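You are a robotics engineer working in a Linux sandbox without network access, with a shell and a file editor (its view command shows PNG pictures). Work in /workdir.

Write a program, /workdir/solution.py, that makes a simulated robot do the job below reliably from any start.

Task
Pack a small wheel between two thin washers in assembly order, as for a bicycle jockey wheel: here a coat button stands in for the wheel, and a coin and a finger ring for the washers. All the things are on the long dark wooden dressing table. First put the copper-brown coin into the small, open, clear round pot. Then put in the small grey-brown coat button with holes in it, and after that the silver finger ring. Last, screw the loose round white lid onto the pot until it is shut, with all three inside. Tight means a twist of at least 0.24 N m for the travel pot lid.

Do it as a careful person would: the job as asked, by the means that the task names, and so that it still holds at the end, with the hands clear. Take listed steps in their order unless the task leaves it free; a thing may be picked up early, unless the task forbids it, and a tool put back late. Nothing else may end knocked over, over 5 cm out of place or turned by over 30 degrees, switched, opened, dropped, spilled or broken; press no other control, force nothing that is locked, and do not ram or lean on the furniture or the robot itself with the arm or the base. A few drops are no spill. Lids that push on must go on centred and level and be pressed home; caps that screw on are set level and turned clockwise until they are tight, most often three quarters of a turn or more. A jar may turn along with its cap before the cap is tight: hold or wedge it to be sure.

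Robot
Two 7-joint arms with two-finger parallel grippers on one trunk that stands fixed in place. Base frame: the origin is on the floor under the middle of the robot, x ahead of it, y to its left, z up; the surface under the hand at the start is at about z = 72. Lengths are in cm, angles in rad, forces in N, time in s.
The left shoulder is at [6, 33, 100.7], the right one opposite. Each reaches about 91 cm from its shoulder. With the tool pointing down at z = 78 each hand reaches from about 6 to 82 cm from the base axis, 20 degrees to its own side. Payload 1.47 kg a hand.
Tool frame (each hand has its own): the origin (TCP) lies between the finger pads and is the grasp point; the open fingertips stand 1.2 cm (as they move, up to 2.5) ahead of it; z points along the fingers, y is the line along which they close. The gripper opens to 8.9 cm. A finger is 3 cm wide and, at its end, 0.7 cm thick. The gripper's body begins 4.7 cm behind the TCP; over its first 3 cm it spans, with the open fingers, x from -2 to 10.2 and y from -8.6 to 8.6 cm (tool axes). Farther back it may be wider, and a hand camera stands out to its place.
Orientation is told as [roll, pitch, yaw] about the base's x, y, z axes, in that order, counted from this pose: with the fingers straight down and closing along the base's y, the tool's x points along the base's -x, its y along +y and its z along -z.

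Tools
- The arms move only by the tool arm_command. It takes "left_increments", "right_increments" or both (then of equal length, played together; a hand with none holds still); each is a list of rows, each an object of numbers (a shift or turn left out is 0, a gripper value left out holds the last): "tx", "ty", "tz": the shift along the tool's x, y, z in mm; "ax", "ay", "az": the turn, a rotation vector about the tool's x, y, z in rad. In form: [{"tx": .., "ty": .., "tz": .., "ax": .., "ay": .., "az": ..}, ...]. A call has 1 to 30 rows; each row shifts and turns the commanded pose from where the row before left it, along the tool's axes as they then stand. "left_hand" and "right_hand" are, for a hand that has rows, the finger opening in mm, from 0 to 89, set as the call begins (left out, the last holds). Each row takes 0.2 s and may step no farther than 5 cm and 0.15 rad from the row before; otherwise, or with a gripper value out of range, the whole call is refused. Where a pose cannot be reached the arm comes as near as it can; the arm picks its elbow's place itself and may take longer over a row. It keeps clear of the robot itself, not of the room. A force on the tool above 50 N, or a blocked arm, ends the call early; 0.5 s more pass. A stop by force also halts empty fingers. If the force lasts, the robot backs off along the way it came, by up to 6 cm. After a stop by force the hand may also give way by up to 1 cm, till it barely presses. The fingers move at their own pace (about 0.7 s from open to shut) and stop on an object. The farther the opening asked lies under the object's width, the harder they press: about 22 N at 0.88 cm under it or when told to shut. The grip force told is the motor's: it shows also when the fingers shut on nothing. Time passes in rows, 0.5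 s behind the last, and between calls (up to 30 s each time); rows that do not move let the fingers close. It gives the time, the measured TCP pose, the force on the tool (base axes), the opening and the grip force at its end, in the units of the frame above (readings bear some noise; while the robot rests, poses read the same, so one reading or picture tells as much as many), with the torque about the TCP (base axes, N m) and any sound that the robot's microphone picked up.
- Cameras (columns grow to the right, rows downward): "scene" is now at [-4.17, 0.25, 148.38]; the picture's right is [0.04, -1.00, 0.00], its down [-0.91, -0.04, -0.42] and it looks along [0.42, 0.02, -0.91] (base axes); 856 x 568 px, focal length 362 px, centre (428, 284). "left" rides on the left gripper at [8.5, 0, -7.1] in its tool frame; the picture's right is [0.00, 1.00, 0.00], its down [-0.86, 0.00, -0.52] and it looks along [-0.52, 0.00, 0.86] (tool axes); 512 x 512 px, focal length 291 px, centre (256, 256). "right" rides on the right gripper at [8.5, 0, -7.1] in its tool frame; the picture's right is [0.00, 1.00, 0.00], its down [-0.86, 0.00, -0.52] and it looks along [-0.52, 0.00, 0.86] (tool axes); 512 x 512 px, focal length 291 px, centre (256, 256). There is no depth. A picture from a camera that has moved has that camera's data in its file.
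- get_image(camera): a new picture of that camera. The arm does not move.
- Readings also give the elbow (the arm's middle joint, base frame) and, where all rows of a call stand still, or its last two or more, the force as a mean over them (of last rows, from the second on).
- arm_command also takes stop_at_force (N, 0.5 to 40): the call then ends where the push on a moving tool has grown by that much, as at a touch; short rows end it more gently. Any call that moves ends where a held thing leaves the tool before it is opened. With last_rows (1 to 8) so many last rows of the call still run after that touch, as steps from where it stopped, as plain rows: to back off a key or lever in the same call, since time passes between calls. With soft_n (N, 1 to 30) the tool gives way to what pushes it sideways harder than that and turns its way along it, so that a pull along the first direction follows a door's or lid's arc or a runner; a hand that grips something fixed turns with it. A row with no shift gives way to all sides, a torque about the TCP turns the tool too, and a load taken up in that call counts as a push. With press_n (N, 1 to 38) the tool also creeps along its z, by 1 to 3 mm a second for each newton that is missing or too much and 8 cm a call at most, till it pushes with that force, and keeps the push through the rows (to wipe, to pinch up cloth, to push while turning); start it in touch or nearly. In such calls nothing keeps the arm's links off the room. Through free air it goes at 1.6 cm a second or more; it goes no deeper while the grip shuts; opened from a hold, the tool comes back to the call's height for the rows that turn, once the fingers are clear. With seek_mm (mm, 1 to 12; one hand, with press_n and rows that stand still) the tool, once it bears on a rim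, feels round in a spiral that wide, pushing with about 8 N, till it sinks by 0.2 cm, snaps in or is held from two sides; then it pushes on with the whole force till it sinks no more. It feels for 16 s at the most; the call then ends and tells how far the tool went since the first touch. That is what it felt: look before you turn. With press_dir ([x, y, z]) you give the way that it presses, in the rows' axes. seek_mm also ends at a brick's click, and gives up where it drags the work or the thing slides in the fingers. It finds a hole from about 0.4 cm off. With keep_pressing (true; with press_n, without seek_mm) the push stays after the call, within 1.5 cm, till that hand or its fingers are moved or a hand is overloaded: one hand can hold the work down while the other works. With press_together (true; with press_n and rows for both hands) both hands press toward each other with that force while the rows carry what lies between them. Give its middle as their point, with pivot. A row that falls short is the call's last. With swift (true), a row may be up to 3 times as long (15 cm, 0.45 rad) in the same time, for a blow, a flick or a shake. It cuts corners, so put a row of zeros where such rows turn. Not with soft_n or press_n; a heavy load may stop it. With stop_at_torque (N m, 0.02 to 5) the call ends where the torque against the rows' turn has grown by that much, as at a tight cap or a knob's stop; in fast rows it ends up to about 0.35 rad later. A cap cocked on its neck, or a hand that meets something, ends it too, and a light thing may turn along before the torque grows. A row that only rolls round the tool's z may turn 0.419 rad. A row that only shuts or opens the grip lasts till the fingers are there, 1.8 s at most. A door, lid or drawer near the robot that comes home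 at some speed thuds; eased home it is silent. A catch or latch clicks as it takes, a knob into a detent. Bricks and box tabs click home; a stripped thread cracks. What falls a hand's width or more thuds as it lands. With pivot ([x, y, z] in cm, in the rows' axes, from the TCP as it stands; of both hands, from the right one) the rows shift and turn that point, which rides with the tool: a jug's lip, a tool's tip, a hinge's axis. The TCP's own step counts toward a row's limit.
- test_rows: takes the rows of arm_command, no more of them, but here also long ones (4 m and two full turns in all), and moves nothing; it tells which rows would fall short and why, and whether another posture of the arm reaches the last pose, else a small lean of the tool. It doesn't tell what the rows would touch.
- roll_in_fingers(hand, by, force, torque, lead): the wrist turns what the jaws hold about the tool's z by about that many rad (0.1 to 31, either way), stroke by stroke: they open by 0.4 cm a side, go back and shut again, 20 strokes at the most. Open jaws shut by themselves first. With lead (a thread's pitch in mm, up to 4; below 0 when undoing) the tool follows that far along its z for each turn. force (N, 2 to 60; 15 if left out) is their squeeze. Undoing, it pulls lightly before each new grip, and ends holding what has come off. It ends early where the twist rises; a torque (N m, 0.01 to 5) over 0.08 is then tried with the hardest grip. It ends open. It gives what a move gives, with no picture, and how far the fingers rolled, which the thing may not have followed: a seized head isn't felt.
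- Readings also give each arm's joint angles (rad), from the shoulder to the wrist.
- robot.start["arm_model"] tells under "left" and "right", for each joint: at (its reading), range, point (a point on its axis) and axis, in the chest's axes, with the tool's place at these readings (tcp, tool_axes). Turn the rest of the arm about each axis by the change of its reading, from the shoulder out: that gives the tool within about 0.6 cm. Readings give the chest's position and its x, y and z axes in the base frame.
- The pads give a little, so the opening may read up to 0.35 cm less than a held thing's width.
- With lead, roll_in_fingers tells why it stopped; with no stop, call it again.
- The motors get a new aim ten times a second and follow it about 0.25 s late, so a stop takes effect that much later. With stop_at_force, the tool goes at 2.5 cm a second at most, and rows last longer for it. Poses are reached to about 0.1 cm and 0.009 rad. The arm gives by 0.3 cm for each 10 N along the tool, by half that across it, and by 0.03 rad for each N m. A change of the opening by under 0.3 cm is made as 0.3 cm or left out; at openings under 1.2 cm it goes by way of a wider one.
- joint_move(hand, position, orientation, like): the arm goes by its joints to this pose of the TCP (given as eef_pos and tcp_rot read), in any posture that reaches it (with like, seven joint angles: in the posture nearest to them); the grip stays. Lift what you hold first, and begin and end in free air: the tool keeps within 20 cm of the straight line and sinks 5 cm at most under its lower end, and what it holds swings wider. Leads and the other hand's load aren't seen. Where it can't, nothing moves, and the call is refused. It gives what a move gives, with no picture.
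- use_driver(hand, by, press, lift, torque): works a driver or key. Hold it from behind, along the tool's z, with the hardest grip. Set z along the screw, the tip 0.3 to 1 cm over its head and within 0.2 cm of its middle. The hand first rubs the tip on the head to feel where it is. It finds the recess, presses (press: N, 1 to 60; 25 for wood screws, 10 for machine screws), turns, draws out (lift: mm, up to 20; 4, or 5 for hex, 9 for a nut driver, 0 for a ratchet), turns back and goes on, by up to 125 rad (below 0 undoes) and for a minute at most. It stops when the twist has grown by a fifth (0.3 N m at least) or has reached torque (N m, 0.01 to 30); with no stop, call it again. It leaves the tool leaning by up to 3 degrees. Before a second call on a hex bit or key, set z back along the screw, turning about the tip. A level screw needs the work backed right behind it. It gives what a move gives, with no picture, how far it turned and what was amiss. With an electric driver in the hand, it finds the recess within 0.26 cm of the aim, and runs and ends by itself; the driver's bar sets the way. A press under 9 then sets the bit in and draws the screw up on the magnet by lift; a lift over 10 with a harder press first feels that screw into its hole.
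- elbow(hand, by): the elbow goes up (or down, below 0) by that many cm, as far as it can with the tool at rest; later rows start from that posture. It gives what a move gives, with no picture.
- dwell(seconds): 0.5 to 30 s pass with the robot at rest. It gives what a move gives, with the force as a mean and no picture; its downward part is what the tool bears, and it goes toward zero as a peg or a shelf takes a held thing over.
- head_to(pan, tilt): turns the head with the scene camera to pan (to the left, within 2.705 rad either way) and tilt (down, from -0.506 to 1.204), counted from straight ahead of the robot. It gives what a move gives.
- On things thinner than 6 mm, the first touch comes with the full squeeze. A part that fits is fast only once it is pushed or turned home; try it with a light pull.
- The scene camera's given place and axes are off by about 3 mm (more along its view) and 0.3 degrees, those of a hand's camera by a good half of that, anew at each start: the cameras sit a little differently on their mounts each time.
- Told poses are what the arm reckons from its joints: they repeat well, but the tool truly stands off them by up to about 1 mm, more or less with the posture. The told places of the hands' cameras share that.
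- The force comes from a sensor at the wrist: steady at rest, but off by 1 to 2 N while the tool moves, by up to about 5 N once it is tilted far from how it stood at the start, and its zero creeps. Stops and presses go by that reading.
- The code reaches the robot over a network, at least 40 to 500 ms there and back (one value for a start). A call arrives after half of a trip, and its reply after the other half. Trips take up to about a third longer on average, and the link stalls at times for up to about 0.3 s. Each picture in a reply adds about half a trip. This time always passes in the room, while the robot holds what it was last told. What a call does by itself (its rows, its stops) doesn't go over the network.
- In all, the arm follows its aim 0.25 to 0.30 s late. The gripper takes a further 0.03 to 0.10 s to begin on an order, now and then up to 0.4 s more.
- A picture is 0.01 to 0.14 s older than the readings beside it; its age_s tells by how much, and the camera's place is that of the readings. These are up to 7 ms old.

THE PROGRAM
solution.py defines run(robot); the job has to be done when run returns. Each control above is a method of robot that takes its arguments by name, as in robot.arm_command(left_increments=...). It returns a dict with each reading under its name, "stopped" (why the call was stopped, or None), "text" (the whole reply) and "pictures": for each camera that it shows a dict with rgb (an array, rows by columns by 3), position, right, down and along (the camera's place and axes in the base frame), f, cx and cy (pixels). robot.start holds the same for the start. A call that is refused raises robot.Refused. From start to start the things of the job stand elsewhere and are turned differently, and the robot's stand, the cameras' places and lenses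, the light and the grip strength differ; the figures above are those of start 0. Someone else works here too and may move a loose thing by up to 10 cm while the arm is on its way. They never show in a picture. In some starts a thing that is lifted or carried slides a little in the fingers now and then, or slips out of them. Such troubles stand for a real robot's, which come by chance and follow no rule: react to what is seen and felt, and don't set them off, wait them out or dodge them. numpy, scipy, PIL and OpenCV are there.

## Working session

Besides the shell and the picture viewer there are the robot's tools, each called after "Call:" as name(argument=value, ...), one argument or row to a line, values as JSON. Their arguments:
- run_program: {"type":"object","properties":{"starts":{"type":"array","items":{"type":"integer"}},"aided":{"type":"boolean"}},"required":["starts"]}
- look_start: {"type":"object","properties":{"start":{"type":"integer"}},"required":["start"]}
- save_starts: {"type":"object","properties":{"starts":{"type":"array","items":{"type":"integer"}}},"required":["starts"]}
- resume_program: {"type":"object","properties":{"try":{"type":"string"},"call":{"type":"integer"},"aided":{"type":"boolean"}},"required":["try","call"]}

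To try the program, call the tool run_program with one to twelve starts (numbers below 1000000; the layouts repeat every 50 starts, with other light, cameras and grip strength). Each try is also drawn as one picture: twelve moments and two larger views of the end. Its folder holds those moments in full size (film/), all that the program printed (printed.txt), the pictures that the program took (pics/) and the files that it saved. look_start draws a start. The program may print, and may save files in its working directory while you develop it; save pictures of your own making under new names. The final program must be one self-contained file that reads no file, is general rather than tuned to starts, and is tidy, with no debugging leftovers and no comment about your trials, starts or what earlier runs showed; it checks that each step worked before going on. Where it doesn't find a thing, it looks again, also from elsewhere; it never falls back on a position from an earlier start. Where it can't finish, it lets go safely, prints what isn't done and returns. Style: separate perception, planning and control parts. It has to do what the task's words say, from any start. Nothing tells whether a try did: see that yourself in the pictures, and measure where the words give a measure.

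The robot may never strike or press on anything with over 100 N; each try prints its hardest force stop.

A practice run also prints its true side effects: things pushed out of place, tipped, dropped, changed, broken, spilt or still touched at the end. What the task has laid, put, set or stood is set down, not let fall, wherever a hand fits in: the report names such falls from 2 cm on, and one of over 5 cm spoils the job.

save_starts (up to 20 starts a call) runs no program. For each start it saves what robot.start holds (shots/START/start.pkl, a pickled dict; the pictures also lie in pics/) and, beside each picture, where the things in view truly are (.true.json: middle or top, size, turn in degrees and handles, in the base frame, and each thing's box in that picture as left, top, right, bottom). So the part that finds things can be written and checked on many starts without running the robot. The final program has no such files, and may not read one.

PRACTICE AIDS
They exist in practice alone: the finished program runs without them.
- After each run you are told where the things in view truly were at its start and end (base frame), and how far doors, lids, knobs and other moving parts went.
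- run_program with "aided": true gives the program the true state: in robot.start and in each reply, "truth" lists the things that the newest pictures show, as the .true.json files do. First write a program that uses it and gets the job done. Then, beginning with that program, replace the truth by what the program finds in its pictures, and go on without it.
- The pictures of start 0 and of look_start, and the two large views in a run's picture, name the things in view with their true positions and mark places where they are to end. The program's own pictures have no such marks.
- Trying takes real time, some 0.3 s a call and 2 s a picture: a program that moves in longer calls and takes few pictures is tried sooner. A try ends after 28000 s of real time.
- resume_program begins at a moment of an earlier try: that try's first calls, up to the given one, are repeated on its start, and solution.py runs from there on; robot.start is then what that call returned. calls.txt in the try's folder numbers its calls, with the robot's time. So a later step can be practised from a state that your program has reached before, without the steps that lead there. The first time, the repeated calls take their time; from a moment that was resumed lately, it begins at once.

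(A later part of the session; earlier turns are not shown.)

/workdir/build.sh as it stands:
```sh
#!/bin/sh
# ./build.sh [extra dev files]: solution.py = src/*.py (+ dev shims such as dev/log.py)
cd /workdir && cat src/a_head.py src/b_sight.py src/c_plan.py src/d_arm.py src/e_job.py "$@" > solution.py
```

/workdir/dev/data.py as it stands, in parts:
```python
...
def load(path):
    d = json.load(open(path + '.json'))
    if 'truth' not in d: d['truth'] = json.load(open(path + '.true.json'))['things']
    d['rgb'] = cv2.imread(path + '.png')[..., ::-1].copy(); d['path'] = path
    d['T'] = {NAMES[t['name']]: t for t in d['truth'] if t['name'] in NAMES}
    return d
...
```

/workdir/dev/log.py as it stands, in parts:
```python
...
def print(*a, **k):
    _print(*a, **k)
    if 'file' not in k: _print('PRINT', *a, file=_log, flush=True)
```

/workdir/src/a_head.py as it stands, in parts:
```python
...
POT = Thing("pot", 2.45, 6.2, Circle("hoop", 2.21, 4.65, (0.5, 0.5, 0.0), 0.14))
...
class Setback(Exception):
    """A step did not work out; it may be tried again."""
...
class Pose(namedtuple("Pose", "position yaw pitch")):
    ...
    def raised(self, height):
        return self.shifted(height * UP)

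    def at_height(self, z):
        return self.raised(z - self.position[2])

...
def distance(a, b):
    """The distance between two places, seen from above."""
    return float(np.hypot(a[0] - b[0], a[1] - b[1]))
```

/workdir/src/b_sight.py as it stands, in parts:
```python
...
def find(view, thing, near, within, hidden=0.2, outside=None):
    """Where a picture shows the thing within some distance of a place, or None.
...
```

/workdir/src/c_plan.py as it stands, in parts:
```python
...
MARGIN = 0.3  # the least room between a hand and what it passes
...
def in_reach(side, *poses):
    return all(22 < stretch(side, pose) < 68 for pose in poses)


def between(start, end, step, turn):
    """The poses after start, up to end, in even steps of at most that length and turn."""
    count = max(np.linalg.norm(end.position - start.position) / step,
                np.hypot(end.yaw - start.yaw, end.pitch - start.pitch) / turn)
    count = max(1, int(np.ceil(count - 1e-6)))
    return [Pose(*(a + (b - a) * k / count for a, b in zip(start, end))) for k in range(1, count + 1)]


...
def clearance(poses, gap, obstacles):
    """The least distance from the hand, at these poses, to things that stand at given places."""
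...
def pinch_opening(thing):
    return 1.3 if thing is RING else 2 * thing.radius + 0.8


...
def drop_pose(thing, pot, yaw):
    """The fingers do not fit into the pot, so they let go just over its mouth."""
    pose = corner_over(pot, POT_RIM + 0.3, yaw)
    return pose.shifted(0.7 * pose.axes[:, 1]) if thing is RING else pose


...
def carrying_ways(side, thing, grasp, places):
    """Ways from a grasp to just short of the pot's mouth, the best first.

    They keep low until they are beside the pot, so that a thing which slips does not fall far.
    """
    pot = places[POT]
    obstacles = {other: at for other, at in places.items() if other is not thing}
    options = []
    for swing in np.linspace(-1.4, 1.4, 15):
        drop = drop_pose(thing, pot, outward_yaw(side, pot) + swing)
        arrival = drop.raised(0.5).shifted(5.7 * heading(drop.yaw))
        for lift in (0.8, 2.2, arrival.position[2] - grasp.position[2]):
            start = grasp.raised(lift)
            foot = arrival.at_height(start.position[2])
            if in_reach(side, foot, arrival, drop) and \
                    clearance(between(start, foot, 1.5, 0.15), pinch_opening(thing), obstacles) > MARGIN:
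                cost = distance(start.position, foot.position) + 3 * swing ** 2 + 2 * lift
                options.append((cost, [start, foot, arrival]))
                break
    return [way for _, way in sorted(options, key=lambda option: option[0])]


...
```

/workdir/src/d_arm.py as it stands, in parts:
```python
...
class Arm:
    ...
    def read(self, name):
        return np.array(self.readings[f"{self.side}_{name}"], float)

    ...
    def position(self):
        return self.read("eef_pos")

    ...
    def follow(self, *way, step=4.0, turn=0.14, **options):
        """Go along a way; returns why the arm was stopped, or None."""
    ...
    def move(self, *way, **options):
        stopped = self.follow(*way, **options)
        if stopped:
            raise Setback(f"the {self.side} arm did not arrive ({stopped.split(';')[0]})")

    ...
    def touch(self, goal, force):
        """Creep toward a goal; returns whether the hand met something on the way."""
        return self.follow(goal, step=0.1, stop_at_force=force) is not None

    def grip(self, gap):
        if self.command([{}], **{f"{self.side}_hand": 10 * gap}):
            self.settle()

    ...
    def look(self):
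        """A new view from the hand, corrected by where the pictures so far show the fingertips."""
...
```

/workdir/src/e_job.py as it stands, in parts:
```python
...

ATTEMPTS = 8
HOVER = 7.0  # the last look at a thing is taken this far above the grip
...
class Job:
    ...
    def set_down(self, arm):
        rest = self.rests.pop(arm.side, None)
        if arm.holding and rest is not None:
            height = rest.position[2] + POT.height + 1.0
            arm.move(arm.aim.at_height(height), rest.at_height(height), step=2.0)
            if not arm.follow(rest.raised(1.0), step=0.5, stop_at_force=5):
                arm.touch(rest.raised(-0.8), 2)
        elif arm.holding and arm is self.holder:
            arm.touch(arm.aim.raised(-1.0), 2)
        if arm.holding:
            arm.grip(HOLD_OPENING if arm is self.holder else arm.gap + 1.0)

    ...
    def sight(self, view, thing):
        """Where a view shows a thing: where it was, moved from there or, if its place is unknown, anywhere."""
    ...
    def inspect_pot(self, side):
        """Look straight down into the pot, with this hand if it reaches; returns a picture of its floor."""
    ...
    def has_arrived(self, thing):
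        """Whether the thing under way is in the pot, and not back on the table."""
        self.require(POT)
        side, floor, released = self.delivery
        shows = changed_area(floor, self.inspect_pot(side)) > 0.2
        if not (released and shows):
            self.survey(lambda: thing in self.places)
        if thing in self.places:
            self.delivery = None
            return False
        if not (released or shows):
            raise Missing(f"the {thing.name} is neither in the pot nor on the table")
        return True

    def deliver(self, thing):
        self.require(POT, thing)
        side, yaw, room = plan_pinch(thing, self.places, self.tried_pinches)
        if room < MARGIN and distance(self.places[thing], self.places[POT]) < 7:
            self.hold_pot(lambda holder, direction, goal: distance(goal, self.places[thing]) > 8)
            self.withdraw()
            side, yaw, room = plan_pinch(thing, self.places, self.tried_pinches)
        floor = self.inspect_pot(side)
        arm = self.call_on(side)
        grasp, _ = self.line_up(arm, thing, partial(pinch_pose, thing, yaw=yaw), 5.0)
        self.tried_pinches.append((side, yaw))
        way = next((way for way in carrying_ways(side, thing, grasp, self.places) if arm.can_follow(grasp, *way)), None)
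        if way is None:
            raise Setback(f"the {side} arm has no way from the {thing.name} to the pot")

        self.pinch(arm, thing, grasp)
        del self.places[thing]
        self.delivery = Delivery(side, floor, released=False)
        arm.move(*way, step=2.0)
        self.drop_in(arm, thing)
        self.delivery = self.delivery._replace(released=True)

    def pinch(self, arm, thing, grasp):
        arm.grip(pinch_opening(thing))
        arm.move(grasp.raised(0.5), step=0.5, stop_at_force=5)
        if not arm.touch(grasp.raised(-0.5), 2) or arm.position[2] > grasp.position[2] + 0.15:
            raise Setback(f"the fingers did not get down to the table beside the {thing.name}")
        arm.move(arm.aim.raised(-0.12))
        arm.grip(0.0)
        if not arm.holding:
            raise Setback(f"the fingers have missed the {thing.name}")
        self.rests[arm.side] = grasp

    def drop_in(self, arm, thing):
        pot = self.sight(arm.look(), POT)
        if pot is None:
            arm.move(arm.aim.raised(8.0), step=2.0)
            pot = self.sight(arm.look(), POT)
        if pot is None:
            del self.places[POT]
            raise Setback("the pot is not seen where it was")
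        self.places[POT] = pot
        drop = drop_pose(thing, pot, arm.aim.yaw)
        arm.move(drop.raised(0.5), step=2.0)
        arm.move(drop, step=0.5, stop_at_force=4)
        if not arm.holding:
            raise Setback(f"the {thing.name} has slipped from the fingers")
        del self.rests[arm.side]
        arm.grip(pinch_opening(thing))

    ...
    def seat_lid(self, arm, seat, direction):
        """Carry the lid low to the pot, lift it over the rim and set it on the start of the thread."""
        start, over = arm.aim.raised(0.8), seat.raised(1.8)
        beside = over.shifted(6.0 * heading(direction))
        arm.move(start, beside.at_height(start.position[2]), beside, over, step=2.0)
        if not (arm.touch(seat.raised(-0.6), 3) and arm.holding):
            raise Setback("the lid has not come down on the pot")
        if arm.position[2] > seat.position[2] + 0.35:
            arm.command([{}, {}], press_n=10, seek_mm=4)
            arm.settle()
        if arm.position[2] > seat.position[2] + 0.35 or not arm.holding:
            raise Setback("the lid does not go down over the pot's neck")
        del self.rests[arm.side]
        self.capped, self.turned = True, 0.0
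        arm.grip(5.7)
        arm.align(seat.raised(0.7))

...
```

```bash
cd /workdir; for s in 21 25 35; do echo "== $s"; awk '/button is in the pot/{f=1} /ring is in the pot/{f=0} f' runs/022_start$s/log.txt | grep -E "TRUTH|PRINT|GRASP|^[0-9]+ pinch|saw ring" | grep -B1 -A9 GRASP | grep -v "saw ring.*XXX\|_hand': 13\|^--" | sed -e 's/arm_comma//' -e 's/<_pinch2//' -e 's/stopped in row.*force.*/stop/' -e "s/Setback in the step 'put the ring into the pot'//" | cut -c1-130 | grep -v "stop_at_force': 5"; done
```

```text
== 21
     saw ring [58.54, -13.81] [-0.06, -0.01] 
    GRASP [57.33, -14.04, 74.82] 0.01 [0.766, 0.709, -0.023, 1.916, 0.012, -0.284, 0.016]
   TRUTH ring [58.6, -13.8, 72.1] -> [59.2, -21.9, 72.1] tilt 0
157 pinch l  10 {'stop_at_force': 2} [57.36, -14.03, 74.84] g1.24 F[-0.6, 0.2, 0.2] M0.04 stop
158 pinch l  1  [57.36, -14.03, 74.84] g1.24 F[-1.1, 0.4, 1.6] M0.05  
159 pinch l  1 {'left_hand': 0.0} [57.38, -13.97, 74.78] g0.0 F[-0.1, 0.9, 1.5] M0.05  
PRINT : the fingers have missed the ring
     saw ring [59.07, -21.89] [-0.13, 0.01] 
PRINT : the ring is 8.1 cm from where it was
     saw ring [59.03, -21.91] [-0.17, -0.01] 
    GRASP [57.85, -21.57, 74.82] -0.39 [0.297, 0.965, 0.602, 1.593, -0.098, 0.009, -0.606]
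190 pinch l  10 {'stop_at_force': 2} [57.88, -21.56, 74.84] g1.32 F[-0.4, -0.5, 0.4] M0.07 stop
191 pinch l  1  [57.88, -21.56, 74.84] g1.32 F[-0.7, -0.3, 2.1] M0.06  
193 pinch l  1 {'left_hand': 0.0} [57.89, -21.58, 74.87] g0.28 F[-1.4, -0.2, 3.4] M0.06  
PRINT : the left arm did not arrive (stopped in row 3 (left hand): the held thing left the tool)
     saw ring [58.82, -21.93] [0.02, -0.03] 
     saw ring [58.77, -21.87] [-0.03, 0.03] 
     saw ring [58.75, -21.89] [-0.05, 0.01] 
    GRASP [57.67, -22.5, 74.82] 0.42 [1.368, 1.004, -0.641, 1.548, 0.211, 0.054, 0.555]
240 pinch l  10 {'stop_at_force': 2} [57.66, -22.49, 74.84] g1.32 F[-0.3, 0.4, 0.7] M-0.04 stop
241 pinch l  1  [57.66, -22.5, 74.84] g1.32 F[-0.9, 1.0, 1.9] M-0.03  
242 pinch l  1 {'left_hand': 0.0} [57.67, -22.47, 74.8] g0.28 F[-0.4, 0.8, 2.5] M-0.03  
   TRUTH ring [58.5, -22.1, 72.1] -> [64.8, 24.0, 79.2] tilt 0
   TRUTH ring [64.8, 24.0, 79.1] -> [69.8, 26.8, 79.0] tilt 0
   TRUTH ring [69.8, 26.8, 78.6] -> [70.0, 25.8, 72.7] tilt 16
== 25
     saw ring [46.93, -17.02] [-0.07, -0.02] 
    GRASP [46.58, -18.21, 74.82] 0.02 [-0.066, 0.278, 0.431, 2.885, 0.093, -0.799, -0.161]
   TRUTH ring [47.0, -17.0, 72.1] -> [40.4, -10.9, 72.1] tilt 0
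114 pinch r  10 {'stop_at_force': 2} [46.59, -18.11, 74.84] g1.28 F[1.2, 0.7, 0.6] M-0.03 stop
115 pinch r  1  [46.59, -18.11, 74.83] g1.28 F[0.8, 0.5, 3.2] M-0.04  
116 pinch r  1 {'right_hand': 0.0} [46.56, -18.17, 74.74] g0.0 F[1.8, 1.6, 2.0] M-0.05  
PRINT : the fingers have missed the ring
     saw ring [40.1, -11.14] [-0.3, -0.24] 
PRINT : the ring is 9.0 cm from where it was
     saw ring [40.29, -10.82] [-0.11, 0.08] 
    GRASP [39.05, -10.83, 74.82] 0.01 [0.833, 0.426, 0.126, 2.496, 0.112, -0.586, -0.106]
139 pinch l  10 {'stop_at_force': 2} [39.03, -10.86, 74.75] g1.32 F[0.0, 0.1, 0.2] M-0.02 stop
140 pinch l  1  [39.03, -10.86, 74.75] g1.32 F[-0.1, 0.6, 2.3] M-0.03  
141 pinch l  1 {'left_hand': 0.0} [38.99, -10.89, 74.72] g0.32 F[-0.5, -0.6, 2.5] M-0.04  
   TRUTH ring [40.0, -11.0, 72.1] -> [41.1, 11.5, 79.1] tilt 1
   TRUTH ring [41.1, 11.5, 79.1] -> [46.7, 13.5, 79.1] tilt 1
   TRUTH ring [46.7, 13.4, 78.7] -> [46.8, 12.9, 72.7] tilt 14
== 35
     saw ring [55.71, -12.89] [0.01, 0.11] 
    GRASP [54.49, -13.1, 74.82] 0.01 [0.785, 0.648, -0.026, 2.039, 0.009, -0.346, 0.017]
120 pinch l  10 {'stop_at_force': 2} [54.53, -13.11, 74.8] g1.25 F[-0.1, 0.0, -0.1] M0.01 stop
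120 pinch l  1  [54.49, -13.1, 74.8] g1.25 F[-0.4, 0.6, 2.1] M0.03  
122 pinch l  1 {'left_hand': 0.0} [54.49, -13.12, 74.79] g0.27 F[-0.1, -0.1, 2.0] M0.02  
   TRUTH ring [55.5, -13.1, 72.1] -> [57.2, -8.4, 72.1] tilt 0
PRINT : the left arm did not arrive (stopped in row 8 (left hand): the held thing left the tool)
     saw ring [57.57, -8.57] [0.37, -0.17] 
     saw ring [57.24, -8.25] [0.04, 0.15] 
     saw ring [57.19, -8.27] [-0.01, 0.13] 
    GRASP [55.97, -8.08, 74.82] -0.39 [-0.075, 0.775, 0.829, 2.072, 0.34, -0.213, -1.047]
   TRUTH ring [57.2, -8.4, 72.1] -> [57.6, -1.7, 72.1] tilt 0
164 pinch l  10 {'stop_at_force': 2} [55.98, -8.07, 74.81] g1.29 F[0.0, 0.2, -0.4] M0.0 stop
166 pinch l  1  [55.98, -8.08, 74.81] g1.33 F[-0.4, 0.3, 1.4] M0.0  
167 pinch l  1 {'left_hand': 0.0} [55.97, -8.05, 74.77] g0.0 F[-1.2, -0.3, 1.0] M0.01  
PRINT : the fingers have missed the ring
PRINT : the ring is not seen where it was
     saw ring [57.49, -1.93] [-0.11, -0.23] 
     saw ring [57.61, -1.66] [0.01, 0.04] 
    GRASP [56.54, -2.28, 74.82] 0.21 [1.091, 0.595, -0.422, 2.232, 0.195, -0.396, 0.222]
206 pinch l  10 {'stop_at_force': 2} [56.55, -2.22, 74.89] g1.33 F[-0.2, 0.2, -0.7] M-0.01 stop
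207 pinch l  1  [56.57, -2.25, 74.84] g1.33 F[-0.3, 0.3, -0.7] M-0.02  
208 pinch l  1 {'left_hand': 0.0} [56.58, -2.27, 74.95] g0.0 F[-1.0, 0.5, 1.8] M0.0  
PRINT : the fingers have missed the ring
PRINT Setback in letting go: the left arm did not arrive (stopped in row 3 (left hand): the held thing left the tool)
     saw ring [57.64, -1.86] [0.04, 0.04] 
     saw ring [57.62, -1.83] [0.02, 0.07] 
    GRASP [56.88, -2.82, 74.82] 0.62 [1.473, 0.735, -0.915, 2.039, -0.874, 0.038, 1.747]
233 pinch l  10 {'stop_at_force': 2} [56.94, -2.88, 74.81] g1.29 F[-0.2, 0.6, -0.4] M-0.06 stop
234 pinch l  1  [56.94, -2.88, 74.81] g1.29 F[-0.5, 0.7, 1.8] M-0.05  
236 pinch l  1 {'left_hand': 0.0} [56.95, -2.87, 74.77] g0.27 F[0.1, 0.9, 1.9] M-0.05  
   TRUTH ring [57.6, -2.2, 72.1] -> [58.4, -0.6, 72.1] tilt 0
PRINT : the left arm did not arrive (stopped in row 6 (left hand): the held thing left the tool)
     saw ring [58.29, -0.55] [-0.11, 0.05] 
     saw ring [58.39, -0.5] [-0.01, 0.1] 
     saw ring [58.39, -0.5] [-0.01, 0.1] 
    GRASP [57.16, -0.69, 74.82] -0.19 [0.185, 0.569, 0.328, 2.25, -0.227, -0.419, -0.129]
281 pinch l  10 {'stop_at_force': 2} [57.19, -0.68, 74.8] g1.29 F[-0.4, 0.5, -0.5] M-0.01 stop
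282 pinch l  1  [57.19, -0.68, 74.8] g1.29 F[-0.8, 0.8, 1.4] M-0.01  
284 pinch l  1 {'left_hand': 0.0} [57.11, -0.69, 74.77] g0.27 F[-1.3, 0.8, 2.2] M-0.02  
   TRUTH ring [58.0, -0.7, 72.1] -> [58.9, 1.0, 72.1] tilt 0
PRINT : the left arm did not arrive (stopped in row 6 (left hand): the held thing left the tool)
     saw ring [58.94, 0.74] [0.04, -0.26] 
     saw ring [58.87, 1.07] [-0.03, 0.07] 
     saw ring [58.84, 1.07] [-0.06, 0.07] 
    GRASP [57.8, 0.4, 74.82] 0.21 [1.037, 0.585, -0.407, 2.246, 0.22, -0.403, 0.194]
320 pinch l  10 {'stop_at_force': 2} [57.82, 0.37, 74.82] g1.33 F[-0.2, 0.5, -0.4] M-0.05 stop
322 pinch l  1  [57.81, 0.37, 74.81] g1.33 F[-0.7, 0.8, 1.6] M-0.05  
323 pinch l  1 {'left_hand': 0.0} [57.82, 0.4, 74.81] g0.27 F[-0.4, 1.3, 2.4] M-0.06  
   TRUTH ring [58.6, 0.8, 72.1] -> [68.0, 20.3, 79.0] tilt 1
   TRUTH ring [68.0, 20.3, 79.0] -> [73.2, 22.8, 79.0] tilt 1
   TRUTH button [74.0, 23.8, 73.5] -> [73.7, 24.3, 73.5] tilt 109
```

```bash
cd /workdir && for s in 21 25 35; do grep -B2 -A2 -E "TRUTH ring \[(58.6, -13.8|47.0, -17.0|57.2, -8.4)" runs/022_start$s/log.txt | cut -c1-150; echo; done; grep -B7 -A1 "row 1 (left hand): the held" runs/022_start3/log.txt | cut -c1-170 | head -12; grep -B6 -A1 "row 14 (left hand): the held" runs/022_start21/log.txt | cut -c1-170 | head -9; grep -h CHANGED runs/022*/log.txt | awk '{printf "%s ", $2}'
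```

```text
    GRASP [57.33, -14.04, 74.82] 0.01 [0.766, 0.709, -0.023, 1.916, 0.012, -0.284, 0.016]
151 pinch<_pinch2 l arm_comma 1 {'left_hand': 13.0} [57.32, -14.04, 81.83] g1.24 F[-0.4, 0.1, -0.2] M0.02  
   TRUTH ring [58.6, -13.8, 72.1] -> [59.2, -21.9, 72.1] tilt 0
154 pinch<_pinch2 l arm_comma 14 {'stop_at_force': 5} [57.36, -14.01, 75.37] g1.24 F[-0.4, 0.1, -0.4] M0.02  
157 pinch<_pinch2 l arm_comma 10 {'stop_at_force': 2} [57.36, -14.03, 74.84] g1.24 F[-0.6, 0.2, 0.2] M0.04 stopped in row 8 (left hand): the force on 

    GRASP [46.58, -18.21, 74.82] 0.02 [-0.066, 0.278, 0.431, 2.885, 0.093, -0.799, -0.161]
108 pinch<_pinch2 r arm_comma 1 {'right_hand': 13.0} [46.58, -18.16, 81.76] g1.28 F[1.2, 1.0, 0.3] M-0.05  
   TRUTH ring [47.0, -17.0, 72.1] -> [40.4, -10.9, 72.1] tilt 0
112 pinch<_pinch2 r arm_comma 14 {'stop_at_force': 5} [46.6, -18.16, 75.34] g1.28 F[0.8, 1.0, 0.5] M-0.07  
114 pinch<_pinch2 r arm_comma 10 {'stop_at_force': 2} [46.59, -18.11, 74.84] g1.28 F[1.2, 0.7, 0.6] M-0.03 stopped in row 7 (right hand): the force on

    GRASP [55.97, -8.08, 74.82] -0.39 [-0.075, 0.775, 0.829, 2.072, 0.34, -0.213, -1.047]
158 pinch<_pinch2 l arm_comma 1 {'left_hand': 13.0} [56.0, -8.04, 81.79] g1.33 F[0.0, 0.1, -0.8] M0.0  
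   TRUTH ring [57.2, -8.4, 72.1] -> [57.6, -1.7, 72.1] tilt 0
162 pinch<_pinch2 l arm_comma 14 {'stop_at_force': 5} [55.99, -8.04, 75.35] g1.33 F[-0.2, 0.1, -0.6] M0.02  
164 pinch<_pinch2 l arm_comma 10 {'stop_at_force': 2} [55.98, -8.07, 74.81] g1.29 F[0.0, 0.2, -0.4] M0.0 stopped in row 8 (left hand): the force on th

85 deliver<pack l arm_comma 13  [59.08, 7.3, 81.76] g1.72 F[-0.2, 0.3, -0.3] M-0.03  
85 drop_in<deliver l get_image   [59.08, 7.3, 81.76] g1.72 F[-0.2, 0.3, -0.3] M-0.03  
   PIC v13_drop_in-deliver-pack
     saw pot [65.0, 9.91] [-0.0, 0.21] 
   TRUTH button [59.8, 7.5, 79.2] -> [65.0, 9.7, 79.1] tilt 1
87 drop_in<deliver l arm_comma 3  [64.34, 9.53, 81.73] g1.72 F[-0.1, 0.4, 0.0] M-0.05  
   TRUTH button [65.0, 9.7, 79.1] -> [65.8, 10.1, 72.9] tilt 13
88 drop_in<deliver l arm_comma 1 {'stop_at_force': 4} [64.35, 9.6, 81.6] g0.0 F[-0.1, 0.5, -0.4] M-0.05 stopped in row 1 (left hand): the held thing left the tool; the co
PRINT Setback in the step 'put the button into the pot': the left arm did not arrive (stopped in row 1 (left hand): the held thing left the tool)
89 withdraw l arm_comma 3  [64.27, 9.61, 89.95] g0.0 F[-0.1, 0.6, -0.5] M-0.06  
66 pinch<_pinch2 l arm_comma 1 {'left_hand': 26.0} [57.72, -0.17, 81.82] g2.6 F[-0.7, 0.2, -0.3] M0.02  
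69 pinch<_pinch2 l arm_comma 14 {'stop_at_force': 5} [57.75, -0.17, 75.38] g2.6 F[-0.3, 0.5, -0.3] M-0.03  
72 pinch<_pinch2 l arm_comma 10 {'stop_at_force': 2} [57.75, -0.21, 74.83] g2.6 F[-0.7, 0.2, 0.3] M0.02 stopped in row 8 (left hand): the force on the tool changed by as 
73 pinch<_pinch2 l arm_comma 1  [57.74, -0.22, 74.82] g2.6 F[-1.1, 0.3, 2.2] M0.04  
74 pinch<_pinch2 l arm_comma 1 {'left_hand': 0.0} [57.72, -0.24, 74.83] g1.8 F[-1.3, -0.2, 3.1] M0.04  
   TRUTH button [58.4, -0.6, 72.2] -> [66.5, 21.9, 72.2] tilt 0
78 deliver<pack l arm_comma 18  [64.02, 23.24, 75.64] g0.0 F[-0.3, 0.9, 0.1] M-0.12 stopped in row 14 (left hand): the held thing left the tool; the commanded  
PRINT Setback in the step 'put the button into the pot': the left arm did not arrive (stopped in row 14 (left hand): the held thing left the tool)
79 withdraw l arm_comma 4  [63.96, 23.24, 89.98] g0.0 F[-0.1, 0.9, -0.3] M-0.1  
5.64 2.75 2.51 5.72 2.83 2.45 5.93 0.0 2.63 0.03 1.75 4.05 7.33 2.8 5.95 2.37 2.13 5.83 1.41 0.09 0.03 0.01 3.74 
```

```bash
cd /workdir && cat > dev/sub.py <<'EOF'
def sub(path, a, b):
    path='/workdir/src/'+path; s=open(path).read(); assert s.count(a)==1,(path,a,s.count(a)); open(path,'w').write(s.replace(a,b))
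EOF
python3 - <<'EOF'
import sys; sys.path.insert(0,'/workdir/dev')
from sub import sub
sub('c_plan.py','''    They keep low until they are beside the pot, so that a thing which slips does not fall far.
    """
    pot = places[POT]
    obstacles = {other: at for other, at in places.items() if other is not thing}
''','''    They keep low until they are beside the pot, and away from the table's front edge, so that a
    thing which slips does not fall far.
    """
    pot, gap = places[POT], pinch_opening(thing)
    obstacles = {other: at for other, at in places.items() if other is not thing}
    front = min(at[0] for at in places.values())
''')
sub('c_plan.py','''            if in_reach(side, foot, arrival, drop) and \\
                    clearance(between(start, foot, 1.5, 0.15), pinch_opening(thing), obstacles) > MARGIN:
                cost = distance(start.position, foot.position) + 3 * swing ** 2 + 2 * lift
                options.append((cost, [start, foot, arrival]))
''','''            track = between(start, foot, 1.5, 0.15) + [foot.raised(-lift)]
            if in_reach(side, foot, arrival, drop) and clearance(track, gap, obstacles) > MARGIN:
                outward = max(0, front - foot.position[0])
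                cost = distance(start.position, foot.position) + 3 * swing ** 2 + 2 * lift + 1.5 * outward
                options.append((cost, (start, foot, arrival)))
''')
sub('e_job.py','ATTEMPTS = 8','ATTEMPTS = 16')
sub('e_job.py','''            height = rest.position[2] + POT.height + 1.0
            arm.move(arm.aim.at_height(height), rest.at_height(height), step=2.0)
            if not arm.follow(rest.raised(1.0), step=0.5, stop_at_force=5):
''','''            if distance(arm.position, rest.position) > 0.5:
                height = rest.position[2] + POT.height + 1.0
                arm.move(arm.aim.at_height(height), rest.at_height(height), step=3.0)
            if not arm.follow(rest.raised(0.8), step=0.5, stop_at_force=5):
''')
sub('e_job.py','self.inspect_pot(side)) > 0.2','self.inspect_pot(side)) > 0.35')
sub('e_job.py','''        arm.move(*way, step=2.0)
        self.drop_in(arm, thing)
''','''        start, foot, arrival = way
        arm.move(start, foot, step=2.0)
        self.rests[side] = foot.at_height(grasp.position[2])
        self.drop_in(arm, thing, arrival)
''')
sub('e_job.py','''        if not arm.touch(grasp.raised(-0.5), 2) or arm.position[2] > grasp.position[2] + 0.15:
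            raise Setback(f"the fingers did not get down to the table beside the {thing.name}")
        arm.move(arm.aim.raised(-0.12))
        arm.grip(0.0)
''','''        unloaded = arm.read("contact_force")[2]
        arm.touch(grasp.raised(-0.5), 2)
        for _ in range(4):
            arm.move(arm.aim.raised(-0.12))
            if arm.read("contact_force")[2] > unloaded + 1.2:
                break
        if abs(arm.position[2] - grasp.position[2]) > 0.15:
            raise Setback(f"the fingers did not get down to the table beside the {thing.name}")
        arm.grip(0.0)
''')
s=open('/workdir/src/e_job.py').read()
a=s.index('    def drop_in('); b=s.index('        if not arm.holding:\n            raise Setback(f"the {thing.name} has slipped')
s=s[:a]+'''    def drop_in(self, arm, thing, arrival):
        """Lift a thing from beside the pot over its mouth and let go, making sure of the pot before each."""
        pot = self.sight(arm.look(), POT)
        if pot is None:
            arm.move(arrival, step=3.0)
            pot = self.sight(arm.look(), POT)
        if pot is None or distance(pot, self.places[POT]) > 1.0:
            del self.places[POT]
            raise Setback("the pot is not seen where it was")
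        drop = drop_pose(thing, pot, arrival.yaw)
        arm.move(arrival, drop.raised(0.5), step=3.0)
        arm.move(drop, step=0.5, stop_at_force=4)
        if find(arm.look(), POT, pot, 0.6, hidden=0.6) is None:
            print("DEV no pot under the fingers")
'''+s[b:]
open('/workdir/src/e_job.py','w').write(s)
sub('e_job.py','beside, over, step=2.0)','step=2.0)\n        arm.move(beside, over, step=3.0)')
EOF
./build.sh dev/log.py; cat dev/plan_test.py; python3 - <<'EOF'
import json,glob
d=json.load(open('/workdir/shots/35/pics/000_scene.true.json'))
for t in d['things']:
    if 'brush' in t['name'] or 'dryer' in t['name'] or 'tray' in t['name']: print({k:v for k,v in t.items() if k!='box'})
EOF
```

```text
import sys,json,os,time; sys.path.insert(0,'.')
from solution import *
N={'coin':COIN,'coat button':BUTTON,'finger ring':RING,'travel pot':POT,'travel pot lid':LID}
for s in range(40):
    P={}
    for c in ('scene','left','right'):
        for t in json.load(open(f'shots/{s}/pics/000_{c}.true.json'))['things']:
            if t['name'] in N: P[N[t['name']]]=np.array(t['centre'][:2])
    P.setdefault(LID,np.array([65.,-8])); first=dict(P); o=[]; t0=time.time()
    for th in CONTENTS:
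        side,yaw,room=plan_pinch(th,P,[]); g=pinch_pose(th,P[th],yaw); W=carrying_ways(side,th,g,P); w=W[0]
        o.append(f"{side[0]} sw{yaw-outward_yaw(side,P[th]):+.1f} room{min(room,9):.1f} lift{w[0].position[2]-g.position[2]:.1f} dsw{w[1].yaw-outward_yaw(side,P[POT]):+.1f}"); del P[th]
    side,d,goal=plan_hold(P[POT],[P[POT]]+free_spots(first.values()),{LID:P[LID]},partial(suits_lid_work,P[LID]))
    print(s,P[POT].round(),' | '.join(o),'|',side[0],round(d,2),goal.round(),round(distance(goal,P[POT])),round(time.time()-t0,1))
{'name': 'powder brush', 'centre': [77.3, 8.3, 73.2], 'size': [3.7, 3.7, 15.5], 'yaw': -32.0, 'tilt': 85, 'foot_top_z': [70.4, 76.1]}
```

```bash
cd /workdir; python3 dev/plan_test.py | awk 'NR%4==1' | cut -c1-150; python3 dev/plan_test.py | wc -l; rm -f log.txt
```

```text
0 [40. -5.] l sw+0.0 room9.0 lift0.8 dsw-0.8 | r sw+0.6 room1.1 lift0.8 dsw+1.2 | r sw+0.0 room8.6 lift0.8 dsw+0.8 | l -1.37 [41. -3.] 2 0.1
4 [60. 10.] l sw+0.0 room9.0 lift0.8 dsw-0.2 | l sw+0.0 room2.0 lift0.8 dsw+0.8 | l sw+0.0 room7.5 lift0.8 dsw+0.8 | l -1.21 [59.  9.] 1 0.1
8 [ 45. -11.] l sw+0.0 room9.0 lift0.8 dsw-0.8 | l sw-1.2 room1.5 lift0.8 dsw-1.4 | r sw+0.0 room3.8 lift0.8 dsw+1.0 | l -1.37 [46. -7.] 4 0.1
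12 [66. 12.] l sw+0.0 room7.8 lift0.8 dsw-0.2 | l sw+0.0 room3.0 lift0.8 dsw+0.8 | l sw+0.0 room6.3 lift0.8 dsw+0.8 | l -1.2 [62.  5.] 8 0.1
16 [56. 32.] l sw+0.0 room2.6 lift0.8 dsw+1.0 | l sw+0.0 room3.3 lift0.8 dsw+1.0 | l sw+0.0 room6.6 lift0.8 dsw+0.8 | l -0.99 [52. 15.] 18 0.1
20 [52. 21.] l sw+0.6 room1.4 lift0.8 dsw+1.4 | l sw+0.0 room6.1 lift0.8 dsw+1.2 | l sw+0.0 room7.2 lift0.8 dsw+1.4 | l -1.1 [52. 17.] 4 0.1
24 [48.  4.] l sw+0.0 room2.3 lift0.8 dsw-1.0 | r sw+0.0 room3.1 lift0.8 dsw+0.8 | r sw+0.0 room6.0 lift0.8 dsw+0.8 | l -1.4 [48.  4.] 0 0.1
28 [68. 24.] l sw+0.0 room7.4 lift0.8 dsw+0.0 | l sw+0.0 room2.0 lift0.8 dsw+0.8 | l sw+0.0 room6.3 lift0.8 dsw+0.6 | l -1.06 [56. 12.] 16 0.1
32 [66. 23.] l sw+0.0 room3.7 lift0.8 dsw+0.2 | l sw+0.0 room5.6 lift0.8 dsw+0.8 | l sw+0.0 room7.2 lift0.8 dsw+0.8 | l -1.07 [56. 12.] 14 0.1
36 [70. 10.] l sw+0.0 room9.0 lift0.8 dsw-0.2 | l sw+0.0 room4.6 lift0.8 dsw+0.6 | l sw+0.0 room6.1 lift0.8 dsw+0.8 | l -1.2 [62.  6.] 10 0.1
40
```

Call:
run_program(
  starts=[1,8,16,19,28,37],
  aided=true,
)

```text
start 1: the program ran to its end; ended at 276 s after 184 calls; force stops 0; side effects: none; picture: runs/023_start1/film.png
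truly, at the start (base frame, cm): coin middle [57.0, 18.0, 72.1], turned -90.0 degrees; travel pot middle [61.5, 0.2, 75.1], turned -32.0 degrees; coat button middle [59.7, -6.2, 72.2], turned -79.0 degrees; finger ring middle [56.6, -15.8, 72.1], turned -32.0 degrees; travel pot lid middle [65.0, -8.0, 72.7], turned -90.0 degrees; toner cap middle [78.8, -21.6, 84.4], turned -40.0 degrees
truly, at the end (base frame, cm): travel pot middle [61.6, 0.2, 75.1], turned -32.0 degrees; television power button middle [73.1, -58.0, 75.9], slid to -0.0 (shut 0.0, open 0.2); cotton pad box middle [69.2, -64.9, 77.5], turned -90.0 degrees; toner cap middle [78.8, -21.6, 84.4], turned -40.0 degrees; cloudy pouch middle [80.0, -47.5, 72.6]; toner bottle middle [78.8, -21.6, 79.0], turned -40.0 degrees; powder compact lid middle [81.3, -33.7, 73.9], turned to -0.0 degrees (shut 0.0, open 110.0); eye cream jar lid middle [80.6, -26.3, 76.2], turned -90.0 degrees; powder compact middle [81.4, -33.7, 72.9], turned -90.0 degrees; plastic basket middle [56.0, -76.7, 77.4], turned -103.0 degrees; eye cream jar middle [80.6, -26.3, 74.5], turned -90.0 degrees; emery board middle [83.2, -38.9, 72.5], turned 0.0 degrees; sponge middle [80.0, 60.0, 73.6]; television remote middle [84.5, 48.5, 72.8], turned -90.0 degrees; sun cream tube middle [81.2, -18.1, 77.9], turned 105.0 degrees; baby oil cap middle [87.4, -26.7, 83.7], turned -82.0 degrees
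truly, parts that move: television power button slides from 0 (shut) to 2 (open) mm: -0 at the start, -0 to -0 on the way, -0 at the end; powder compact lid turns from 0 (shut) to 110 (open) degrees: -0 at the start, -0 to -0 on the way, -0 at the end; top chest drawer slides from 0 (shut) to 328 (open) mm: 0 at the start, 0 to 0 on the way, 0 at the end; hair dryer switch slides from 0 (shut) to 14 (open) mm: -0 at the start, -0 to -0 on the way, -0 at the end; middle chest drawer slides from 0 (shut) to 328 (open) mm: 0 at the start, 0 to 0 on the way, 0 at the end
The coin is in the pot.
DEV no pot under the fingers
The button is in the pot.
The ring is in the pot.
The lid is on: it went round by 249 degrees and took 0.39 N m.
The job is done.

start 8: the program ran to its end; ended at 319 s after 219 calls; force stops 0; side effects: none; picture: runs/023_start8/film.png
truly, at the start (base frame, cm): coin middle [51.6, 11.9, 72.1], turned -166.0 degrees; travel pot middle [45.2, -11.1, 75.1], turned 67.0 degrees; coat button middle [52.2, -11.6, 72.2], turned 99.0 degrees; finger ring middle [52.8, -20.1, 72.1], turned 108.0 degrees; travel pot lid middle [60.0, -13.0, 72.7], turned -90.0 degrees; toner cap middle [73.8, -26.6, 84.4], turned -40.0 degrees; powder brush middle [72.3, -1.7, 73.2], turned -32.0 degrees; coral lip tint cap middle [75.0, -18.7, 80.4], turned -78.0 degrees; toner bottle middle [73.8, -26.6, 79.0], turned -40.0 degrees
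truly, at the end (base frame, cm): travel pot middle [45.1, -10.9, 75.1], turned 59.0 degrees; coat button middle [44.0, -10.5, 72.8], turned 30.0 degrees; toner cap middle [73.8, -26.6, 84.4], turned -40.0 degrees; travel pot lid middle [45.1, -10.9, 77.8], turned 1.0 degrees; toner bottle middle [73.8, -26.6, 79.0], turned -40.0 degrees; eye cream jar lid middle [75.6, -31.3, 76.2], turned -90.0 degrees; powder compact lid middle [76.3, -38.7, 73.9], turned to -0.0 degrees (shut 0.0, open 110.0); eye cream jar middle [75.6, -31.3, 74.5], turned -90.0 degrees; television power button middle [68.1, -63.0, 75.9], slid to -0.0 (shut 0.0, open 0.2); powder compact middle [76.4, -38.7, 72.9], turned -90.0 degrees; cloudy pouch middle [75.0, -52.5, 72.6]; sun cream tube middle [76.2, -23.1, 77.9], turned 105.0 degrees; sponge middle [75.0, 55.0, 73.6]; coral lip tint cap middle [75.0, -18.7, 80.4], turned -78.0 degrees; emery board middle [78.2, -43.9, 72.5], turned 0.0 degrees; violet perfume cap middle [79.0, -26.3, 78.8], turned -40.0 degrees
truly, parts that move: channel down button slides from 0 (shut) to 2 (open) mm: -0 at the start, -0 to -0 on the way, -0 at the end; channel up button slides from 0 (shut) to 2 (open) mm: -0 at the start, -0 to -0 on the way, -0 at the end; standby button slides from 0 (shut) to 2 (open) mm: -0 at the start, -0 to -0 on the way, -0 at the end; powder compact lid turns from 0 (shut) to 110 (open) degrees: -0 at the start, -0 to -0 on the way, -0 at the end; television power button slides from 0 (shut) to 2 (open) mm: -0 at the start, -0 to -0 on the way, -0 at the end; top chest drawer slides from 0 (shut) to 328 (open) mm: 0 at the start, 0 to 0 on the way, 0 at the end; hair dryer switch slides from 0 (shut) to 14 (open) mm: -0 at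 the start, -0 to -0 on the way, -0 at the end; hair mist bottle button slides from 0 (shut) to 5 (open) mm: -0 at the start, -0 to -0 on the way, -0 at the end
The coin is in the pot.
DEV no pot under the fingers
The button is in the pot.
DEV no pot under the fingers
The ring is in the pot.
The lid is on: it went round by 251 degrees and took 0.39 N m.
The job is done.

start 16: the program ran to its end; ended at 271 s after 202 calls; force stops 0; side effects: none; picture: runs/023_start16/film.png
truly, at the start (base frame, cm): coin middle [52.4, 24.4, 72.1], turned 157.0 degrees; travel pot middle [56.0, 32.5, 75.1], turned 147.0 degrees; coat button middle [53.2, 0.7, 72.2], turned 26.0 degrees; finger ring middle [52.1, -13.2, 72.1], turned 157.0 degrees; travel pot lid middle [60.0, -3.0, 72.7], turned -90.0 degrees; toner cap middle [73.8, -16.6, 84.4], turned -40.0 degrees; coral lip tint cap middle [75.0, -8.7, 80.4], turned -78.0 degrees; toner bottle middle [73.8, -16.6, 79.0], turned -40.0 degrees; sun cream tube middle [76.2, -13.1, 77.9], turned 105.0 degrees; coral lip tint middle [75.0, -8.7, 75.8], turned -78.0 degrees; serum cap middle [80.7, -9.3, 81.0], turned -160.0 degrees; eye cream jar lid middle [75.6, -21.3, 76.2], turned -90.0 degrees; violet perfume cap middle [79.0, -16.3, 78.8], turned -40.0 degrees; powder brush middle [72.3, 8.3, 73.2], turned -32.0 degrees; sun cream tube cap middle [76.2, -13.1, 73.3], turned 105.0 degrees; baby oil cap middle [82.4, -21.7, 83.7], turned -82.0 degrees
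truly, at the end (base frame, cm): travel pot middle [56.1, 32.1, 75.1], turned 142.0 degrees; travel pot lid middle [56.1, 32.1, 77.8], turned 6.0 degrees; television power button middle [68.1, -53.0, 75.9], slid to -0.0 (shut 0.0, open 0.2); cotton pad box middle [64.2, -59.9, 77.5], turned -90.0 degrees; cloudy pouch middle [75.0, -42.5, 72.6]; plastic basket middle [51.0, -71.7, 77.4], turned -103.0 degrees; toner cap middle [73.8, -16.6, 84.4], turned -40.0 degrees; powder compact lid middle [76.4, -28.7, 73.9], turned to -0.0 degrees (shut 0.0, open 110.0); powder compact middle [76.4, -28.7, 72.9], turned -90.0 degrees; emery board middle [78.2, -33.9, 72.5], turned 0.0 degrees; eye cream jar lid middle [75.6, -21.3, 76.2], turned -90.0 degrees; channel down button middle [77.5, 53.5, 73.7], slid to -0.0 (shut 0.0, open 0.2); toner bottle middle [73.8, -16.6, 79.0], turned -40.0 degrees; eye cream jar middle [75.6, -21.3, 74.5], turned -90.0 degrees; hair dryer middle [85.8, 34.3, 75.4], turned 90.0 degrees; television remote middle [79.5, 53.5, 72.8], turned -90.0 degrees
truly, parts that move: channel down button slides from 0 (shut) to 2 (open) mm: -0 at the start, -0 to -0 on the way, -0 at the end; channel up button slides from 0 (shut) to 2 (open) mm: -0 at the start, -0 to -0 on the way, -0 at the end; television power button slides from 0 (shut) to 2 (open) mm: -0 at the start, -0 to -0 on the way, -0 at the end; powder compact lid turns from 0 (shut) to 110 (open) degrees: -0 at the start, -0 to -0 on the way, -0 at the end; top chest drawer slides from 0 (shut) to 328 (open) mm: 0 at the start, 0 to 0 on the way, 0 at the end; hair dryer switch slides from 0 (shut) to 14 (open) mm: -0 at the start, -0 to -0 on the way, -0 at the end; middle chest drawer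 slides from 0 (shut) to 328 (open) mm: 0 at the start, 0 to 0 on the way, 0 at the end
The coin is in the pot.
DEV no pot under the fingers
The button is in the pot.
DEV no pot under the fingers
The ring is in the pot.
The lid is on: it went round by 250 degrees and took 0.40 N m.
The job is done.

start 19: the program ran to its end; ended at 234 s after 185 calls; force stops 0; side effects: none; picture: runs/023_start19/film.png
truly, at the start (base frame, cm): coin middle [52.0, 18.0, 72.1], turned -90.0 degrees; travel pot middle [47.6, -11.1, 75.1], turned 151.0 degrees; coat button middle [52.6, -3.5, 72.2], turned 172.0 degrees; finger ring middle [52.0, -17.0, 72.1], turned -90.0 degrees; toner cap middle [73.8, -21.6, 84.4], turned -40.0 degrees; travel pot lid middle [60.0, -8.0, 72.7], turned -90.0 degrees; coral lip tint cap middle [75.0, -13.7, 80.4], turned -78.0 degrees; toner bottle middle [73.8, -21.6, 79.0], turned -40.0 degrees
truly, at the end (base frame, cm): travel pot middle [47.7, -11.2, 75.1], turned 151.0 degrees; travel pot lid middle [47.7, -11.2, 77.8], turned 8.0 degrees; television power button middle [68.1, -58.0, 75.9], slid to -0.0 (shut 0.0, open 0.2); toner cap middle [73.8, -21.6, 84.4], turned -40.0 degrees; cotton pad box middle [64.2, -64.9, 77.5], turned -90.0 degrees; cloudy pouch middle [75.0, -47.5, 72.6]; powder compact lid middle [76.3, -33.7, 73.9], turned to -0.0 degrees (shut 0.0, open 110.0); eye cream jar lid middle [75.6, -26.3, 76.2], turned -90.0 degrees; toner bottle middle [73.8, -21.6, 79.0], turned -40.0 degrees; powder compact middle [76.4, -33.7, 72.9], turned -90.0 degrees; eye cream jar middle [75.6, -26.3, 74.5], turned -90.0 degrees; emery board middle [78.2, -38.9, 72.5], turned 0.0 degrees; baby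 oil cap middle [82.4, -26.7, 83.7], turned -82.0 degrees; television remote middle [79.5, 48.5, 72.8], turned -90.0 degrees; sponge middle [75.0, 60.0, 73.6]; sun cream tube middle [76.2, -18.1, 77.9], turned 105.0 degrees
truly, parts that move: channel down button slides from 0 (shut) to 2 (open) mm: -0 at the start, -0 to -0 on the way, -0 at the end; channel up button slides from 0 (shut) to 2 (open) mm: -0 at the start, -0 to -0 on the way, -0 at the end; television power button slides from 0 (shut) to 2 (open) mm: -0 at the start, -0 to -0 on the way, -0 at the end; powder compact lid turns from 0 (shut) to 110 (open) degrees: -0 at the start, -0 to -0 on the way, -0 at the end; top chest drawer slides from 0 (shut) to 328 (open) mm: 0 at the start, 0 to 0 on the way, 0 at the end
The coin is in the pot.
The button is in the pot.
The ring is in the pot.
The lid is on: it went round by 250 degrees and took 0.41 N m.
The job is done.

start 28: the program ran to its end; ended at 297 s after 212 calls; force stops 0; side effects: none; picture: runs/023_start28/film.png
truly, at the start (base frame, cm): coin middle [55.9, 24.5, 72.1], turned 65.0 degrees; travel pot middle [67.9, 23.9, 75.1], turned 118.0 degrees; coat button middle [58.2, -1.8, 72.2], turned 60.0 degrees; finger ring middle [57.0, -12.0, 72.1], turned -90.0 degrees; travel pot lid middle [65.0, -3.0, 72.7], turned -90.0 degrees; toner cap middle [78.8, -16.6, 84.4], turned -40.0 degrees; coral lip tint cap middle [80.0, -8.7, 80.4], turned -78.0 degrees; toner bottle middle [78.8, -16.6, 79.0], turned -40.0 degrees; sun cream tube middle [81.2, -13.1, 77.9], turned 105.0 degrees; coral lip tint middle [80.0, -8.7, 75.8], turned -78.0 degrees
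truly, at the end (base frame, cm): travel pot middle [68.0, 24.0, 75.1], turned 117.0 degrees; travel pot lid middle [68.0, 24.0, 77.8], turned 9.0 degrees; baby shoe middle [59.1, -66.2, 77.4]; cotton pad box middle [69.2, -59.9, 77.5], turned -90.0 degrees; television power button middle [73.1, -53.0, 75.9], slid to -0.0 (shut 0.0, open 0.2); plastic basket middle [56.0, -71.7, 77.4], turned -103.0 degrees; cloudy pouch middle [80.0, -42.5, 72.6]; toner cap middle [78.8, -16.6, 84.4], turned -40.0 degrees; body scrub tube middle [53.8, -78.0, 78.2], turned -171.0 degrees; powder compact lid middle [81.4, -28.7, 73.9], turned to -0.0 degrees (shut 0.0, open 110.0); eye cream jar lid middle [80.6, -21.3, 76.2], turned -90.0 degrees; emery board middle [83.2, -33.9, 72.5], turned 0.0 degrees; toner bottle middle [78.8, -16.6, 79.0], turned -40.0 degrees; eye cream jar middle [80.6, -21.3, 74.5], turned -90.0 degrees; face mist bottle middle [58.0, -79.9, 77.9], turned 30.0 degrees; hair dryer middle [90.8, 34.3, 75.4], turned 90.0 degrees
truly, parts that move: television power button slides from 0 (shut) to 2 (open) mm: -0 at the start, -0 to -0 on the way, -0 at the end; powder compact lid turns from 0 (shut) to 110 (open) degrees: -0 at the start, -0 to -0 on the way, -0 at the end; top chest drawer slides from 0 (shut) to 328 (open) mm: 0 at the start, 0 to 0 on the way, 0 at the end; hair dryer switch slides from 0 (shut) to 14 (open) mm: -0 at the start, -0 to -0 on the way, -0 at the end; channel down button slides from 0 (shut) to 2 (open) mm: -0 at the start, -0 to -0 on the way, -0 at the end; middle chest drawer slides from 0 (shut) to 328 (open) mm: 0 at the start, 0 to 0 on the way, 0 at the end; hair mist bottle button slides from 0 (shut) to 5 (open) mm: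 -0 at the start, -0 to -0 on the way, -0 at the end
The coin is in the pot.
DEV no pot under the fingers
The button is in the pot.
Setback in the step 'put the ring into the pot': the fingers have missed the ring
Setback in letting go: the left arm did not arrive (stopped in row 3 (left hand): the held thing left the tool)
The ring is in the pot.
The lid is on: it went round by 250 degrees and took 0.40 N m.
The job is done.

start 37: the program ran to its end; ended at 279 s after 193 calls; force stops 0; side effects: none; picture: runs/023_start37/film.png
truly, at the start (base frame, cm): coin middle [52.0, 23.0, 72.1], turned -90.0 degrees; travel pot middle [46.2, 15.8, 75.1], turned 55.0 degrees; coat button middle [53.0, -0.9, 72.2], turned -125.0 degrees; finger ring middle [50.7, -13.9, 72.1], turned 146.0 degrees; travel pot lid middle [60.0, -3.0, 72.7], turned -90.0 degrees; toner cap middle [73.8, -16.6, 84.4], turned -40.0 degrees; coral lip tint cap middle [75.0, -8.7, 80.4], turned -78.0 degrees; toner bottle middle [73.8, -16.6, 79.0], turned -40.0 degrees; sun cream tube middle [76.2, -13.1, 77.9], turned 105.0 degrees; coral lip tint middle [75.0, -8.7, 75.8], turned -78.0 degrees; serum cap middle [80.7, -9.3, 81.0], turned -160.0 degrees; powder brush middle [72.3, 8.3, 73.2], turned -32.0 degrees; violet perfume cap middle [79.0, -16.3, 78.8], turned -40.0 degrees; eye cream jar lid middle [75.6, -21.3, 76.2], turned -90.0 degrees; sun cream tube cap middle [76.2, -13.1, 73.3], turned 105.0 degrees; eye cream jar middle [75.6, -21.3, 74.5], turned -90.0 degrees
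truly, at the end (base frame, cm): coin middle [46.1, 16.0, 72.5], turned -146.0 degrees; travel pot middle [46.1, 16.0, 75.1], turned 56.0 degrees; travel pot lid middle [46.1, 16.0, 77.8], turned 8.0 degrees; television power button middle [68.1, -53.0, 75.9], slid to -0.0 (shut 0.0, open 0.2); cotton pad box middle [64.2, -59.9, 77.5], turned -90.0 degrees; cloudy pouch middle [75.0, -42.5, 72.6]; plastic basket middle [51.0, -71.7, 77.4], turned -103.0 degrees; toner cap middle [73.8, -16.6, 84.4], turned -40.0 degrees; powder compact lid middle [76.4, -28.7, 73.9], turned to -0.0 degrees (shut 0.0, open 110.0); powder compact middle [76.4, -28.7, 72.9], turned -90.0 degrees; emery board middle [78.2, -33.9, 72.5], turned 0.0 degrees; eye cream jar lid middle [75.6, -21.3, 76.2], turned -90.0 degrees; channel down button middle [77.5, 53.5, 73.7], slid to -0.0 (shut 0.0, open 0.2); toner bottle middle [73.8, -16.6, 79.0], turned -40.0 degrees; eye cream jar middle [75.6, -21.3, 74.5], turned -90.0 degrees; hair dryer middle [85.8, 34.3, 75.4], turned 90.0 degrees
truly, parts that move: television power button slides from 0 (shut) to 2 (open) mm: -0 at the start, -0 to -0 on the way, -0 at the end; powder compact lid turns from 0 (shut) to 110 (open) degrees: -0 at the start, -0 to -0 on the way, -0 at the end; top chest drawer slides from 0 (shut) to 328 (open) mm: 0 at the start, 0 to 0 on the way, 0 at the end; hair dryer switch slides from 0 (shut) to 14 (open) mm: -0 at the start, -0 to -0 on the way, -0 at the end; middle chest drawer slides from 0 (shut) to 328 (open) mm: 0 at the start, 0 to 0 on the way, 0 at the end; channel down button slides from 0 (shut) to 2 (open) mm: -0 at the start, -0 to -0 on the way, -0 at the end
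The coin is in the pot.
DEV no pot under the fingers
The button is in the pot.
The ring is in the pot.
The lid is on: it went round by 248 degrees and took 0.41 N m.
The job is done.
```

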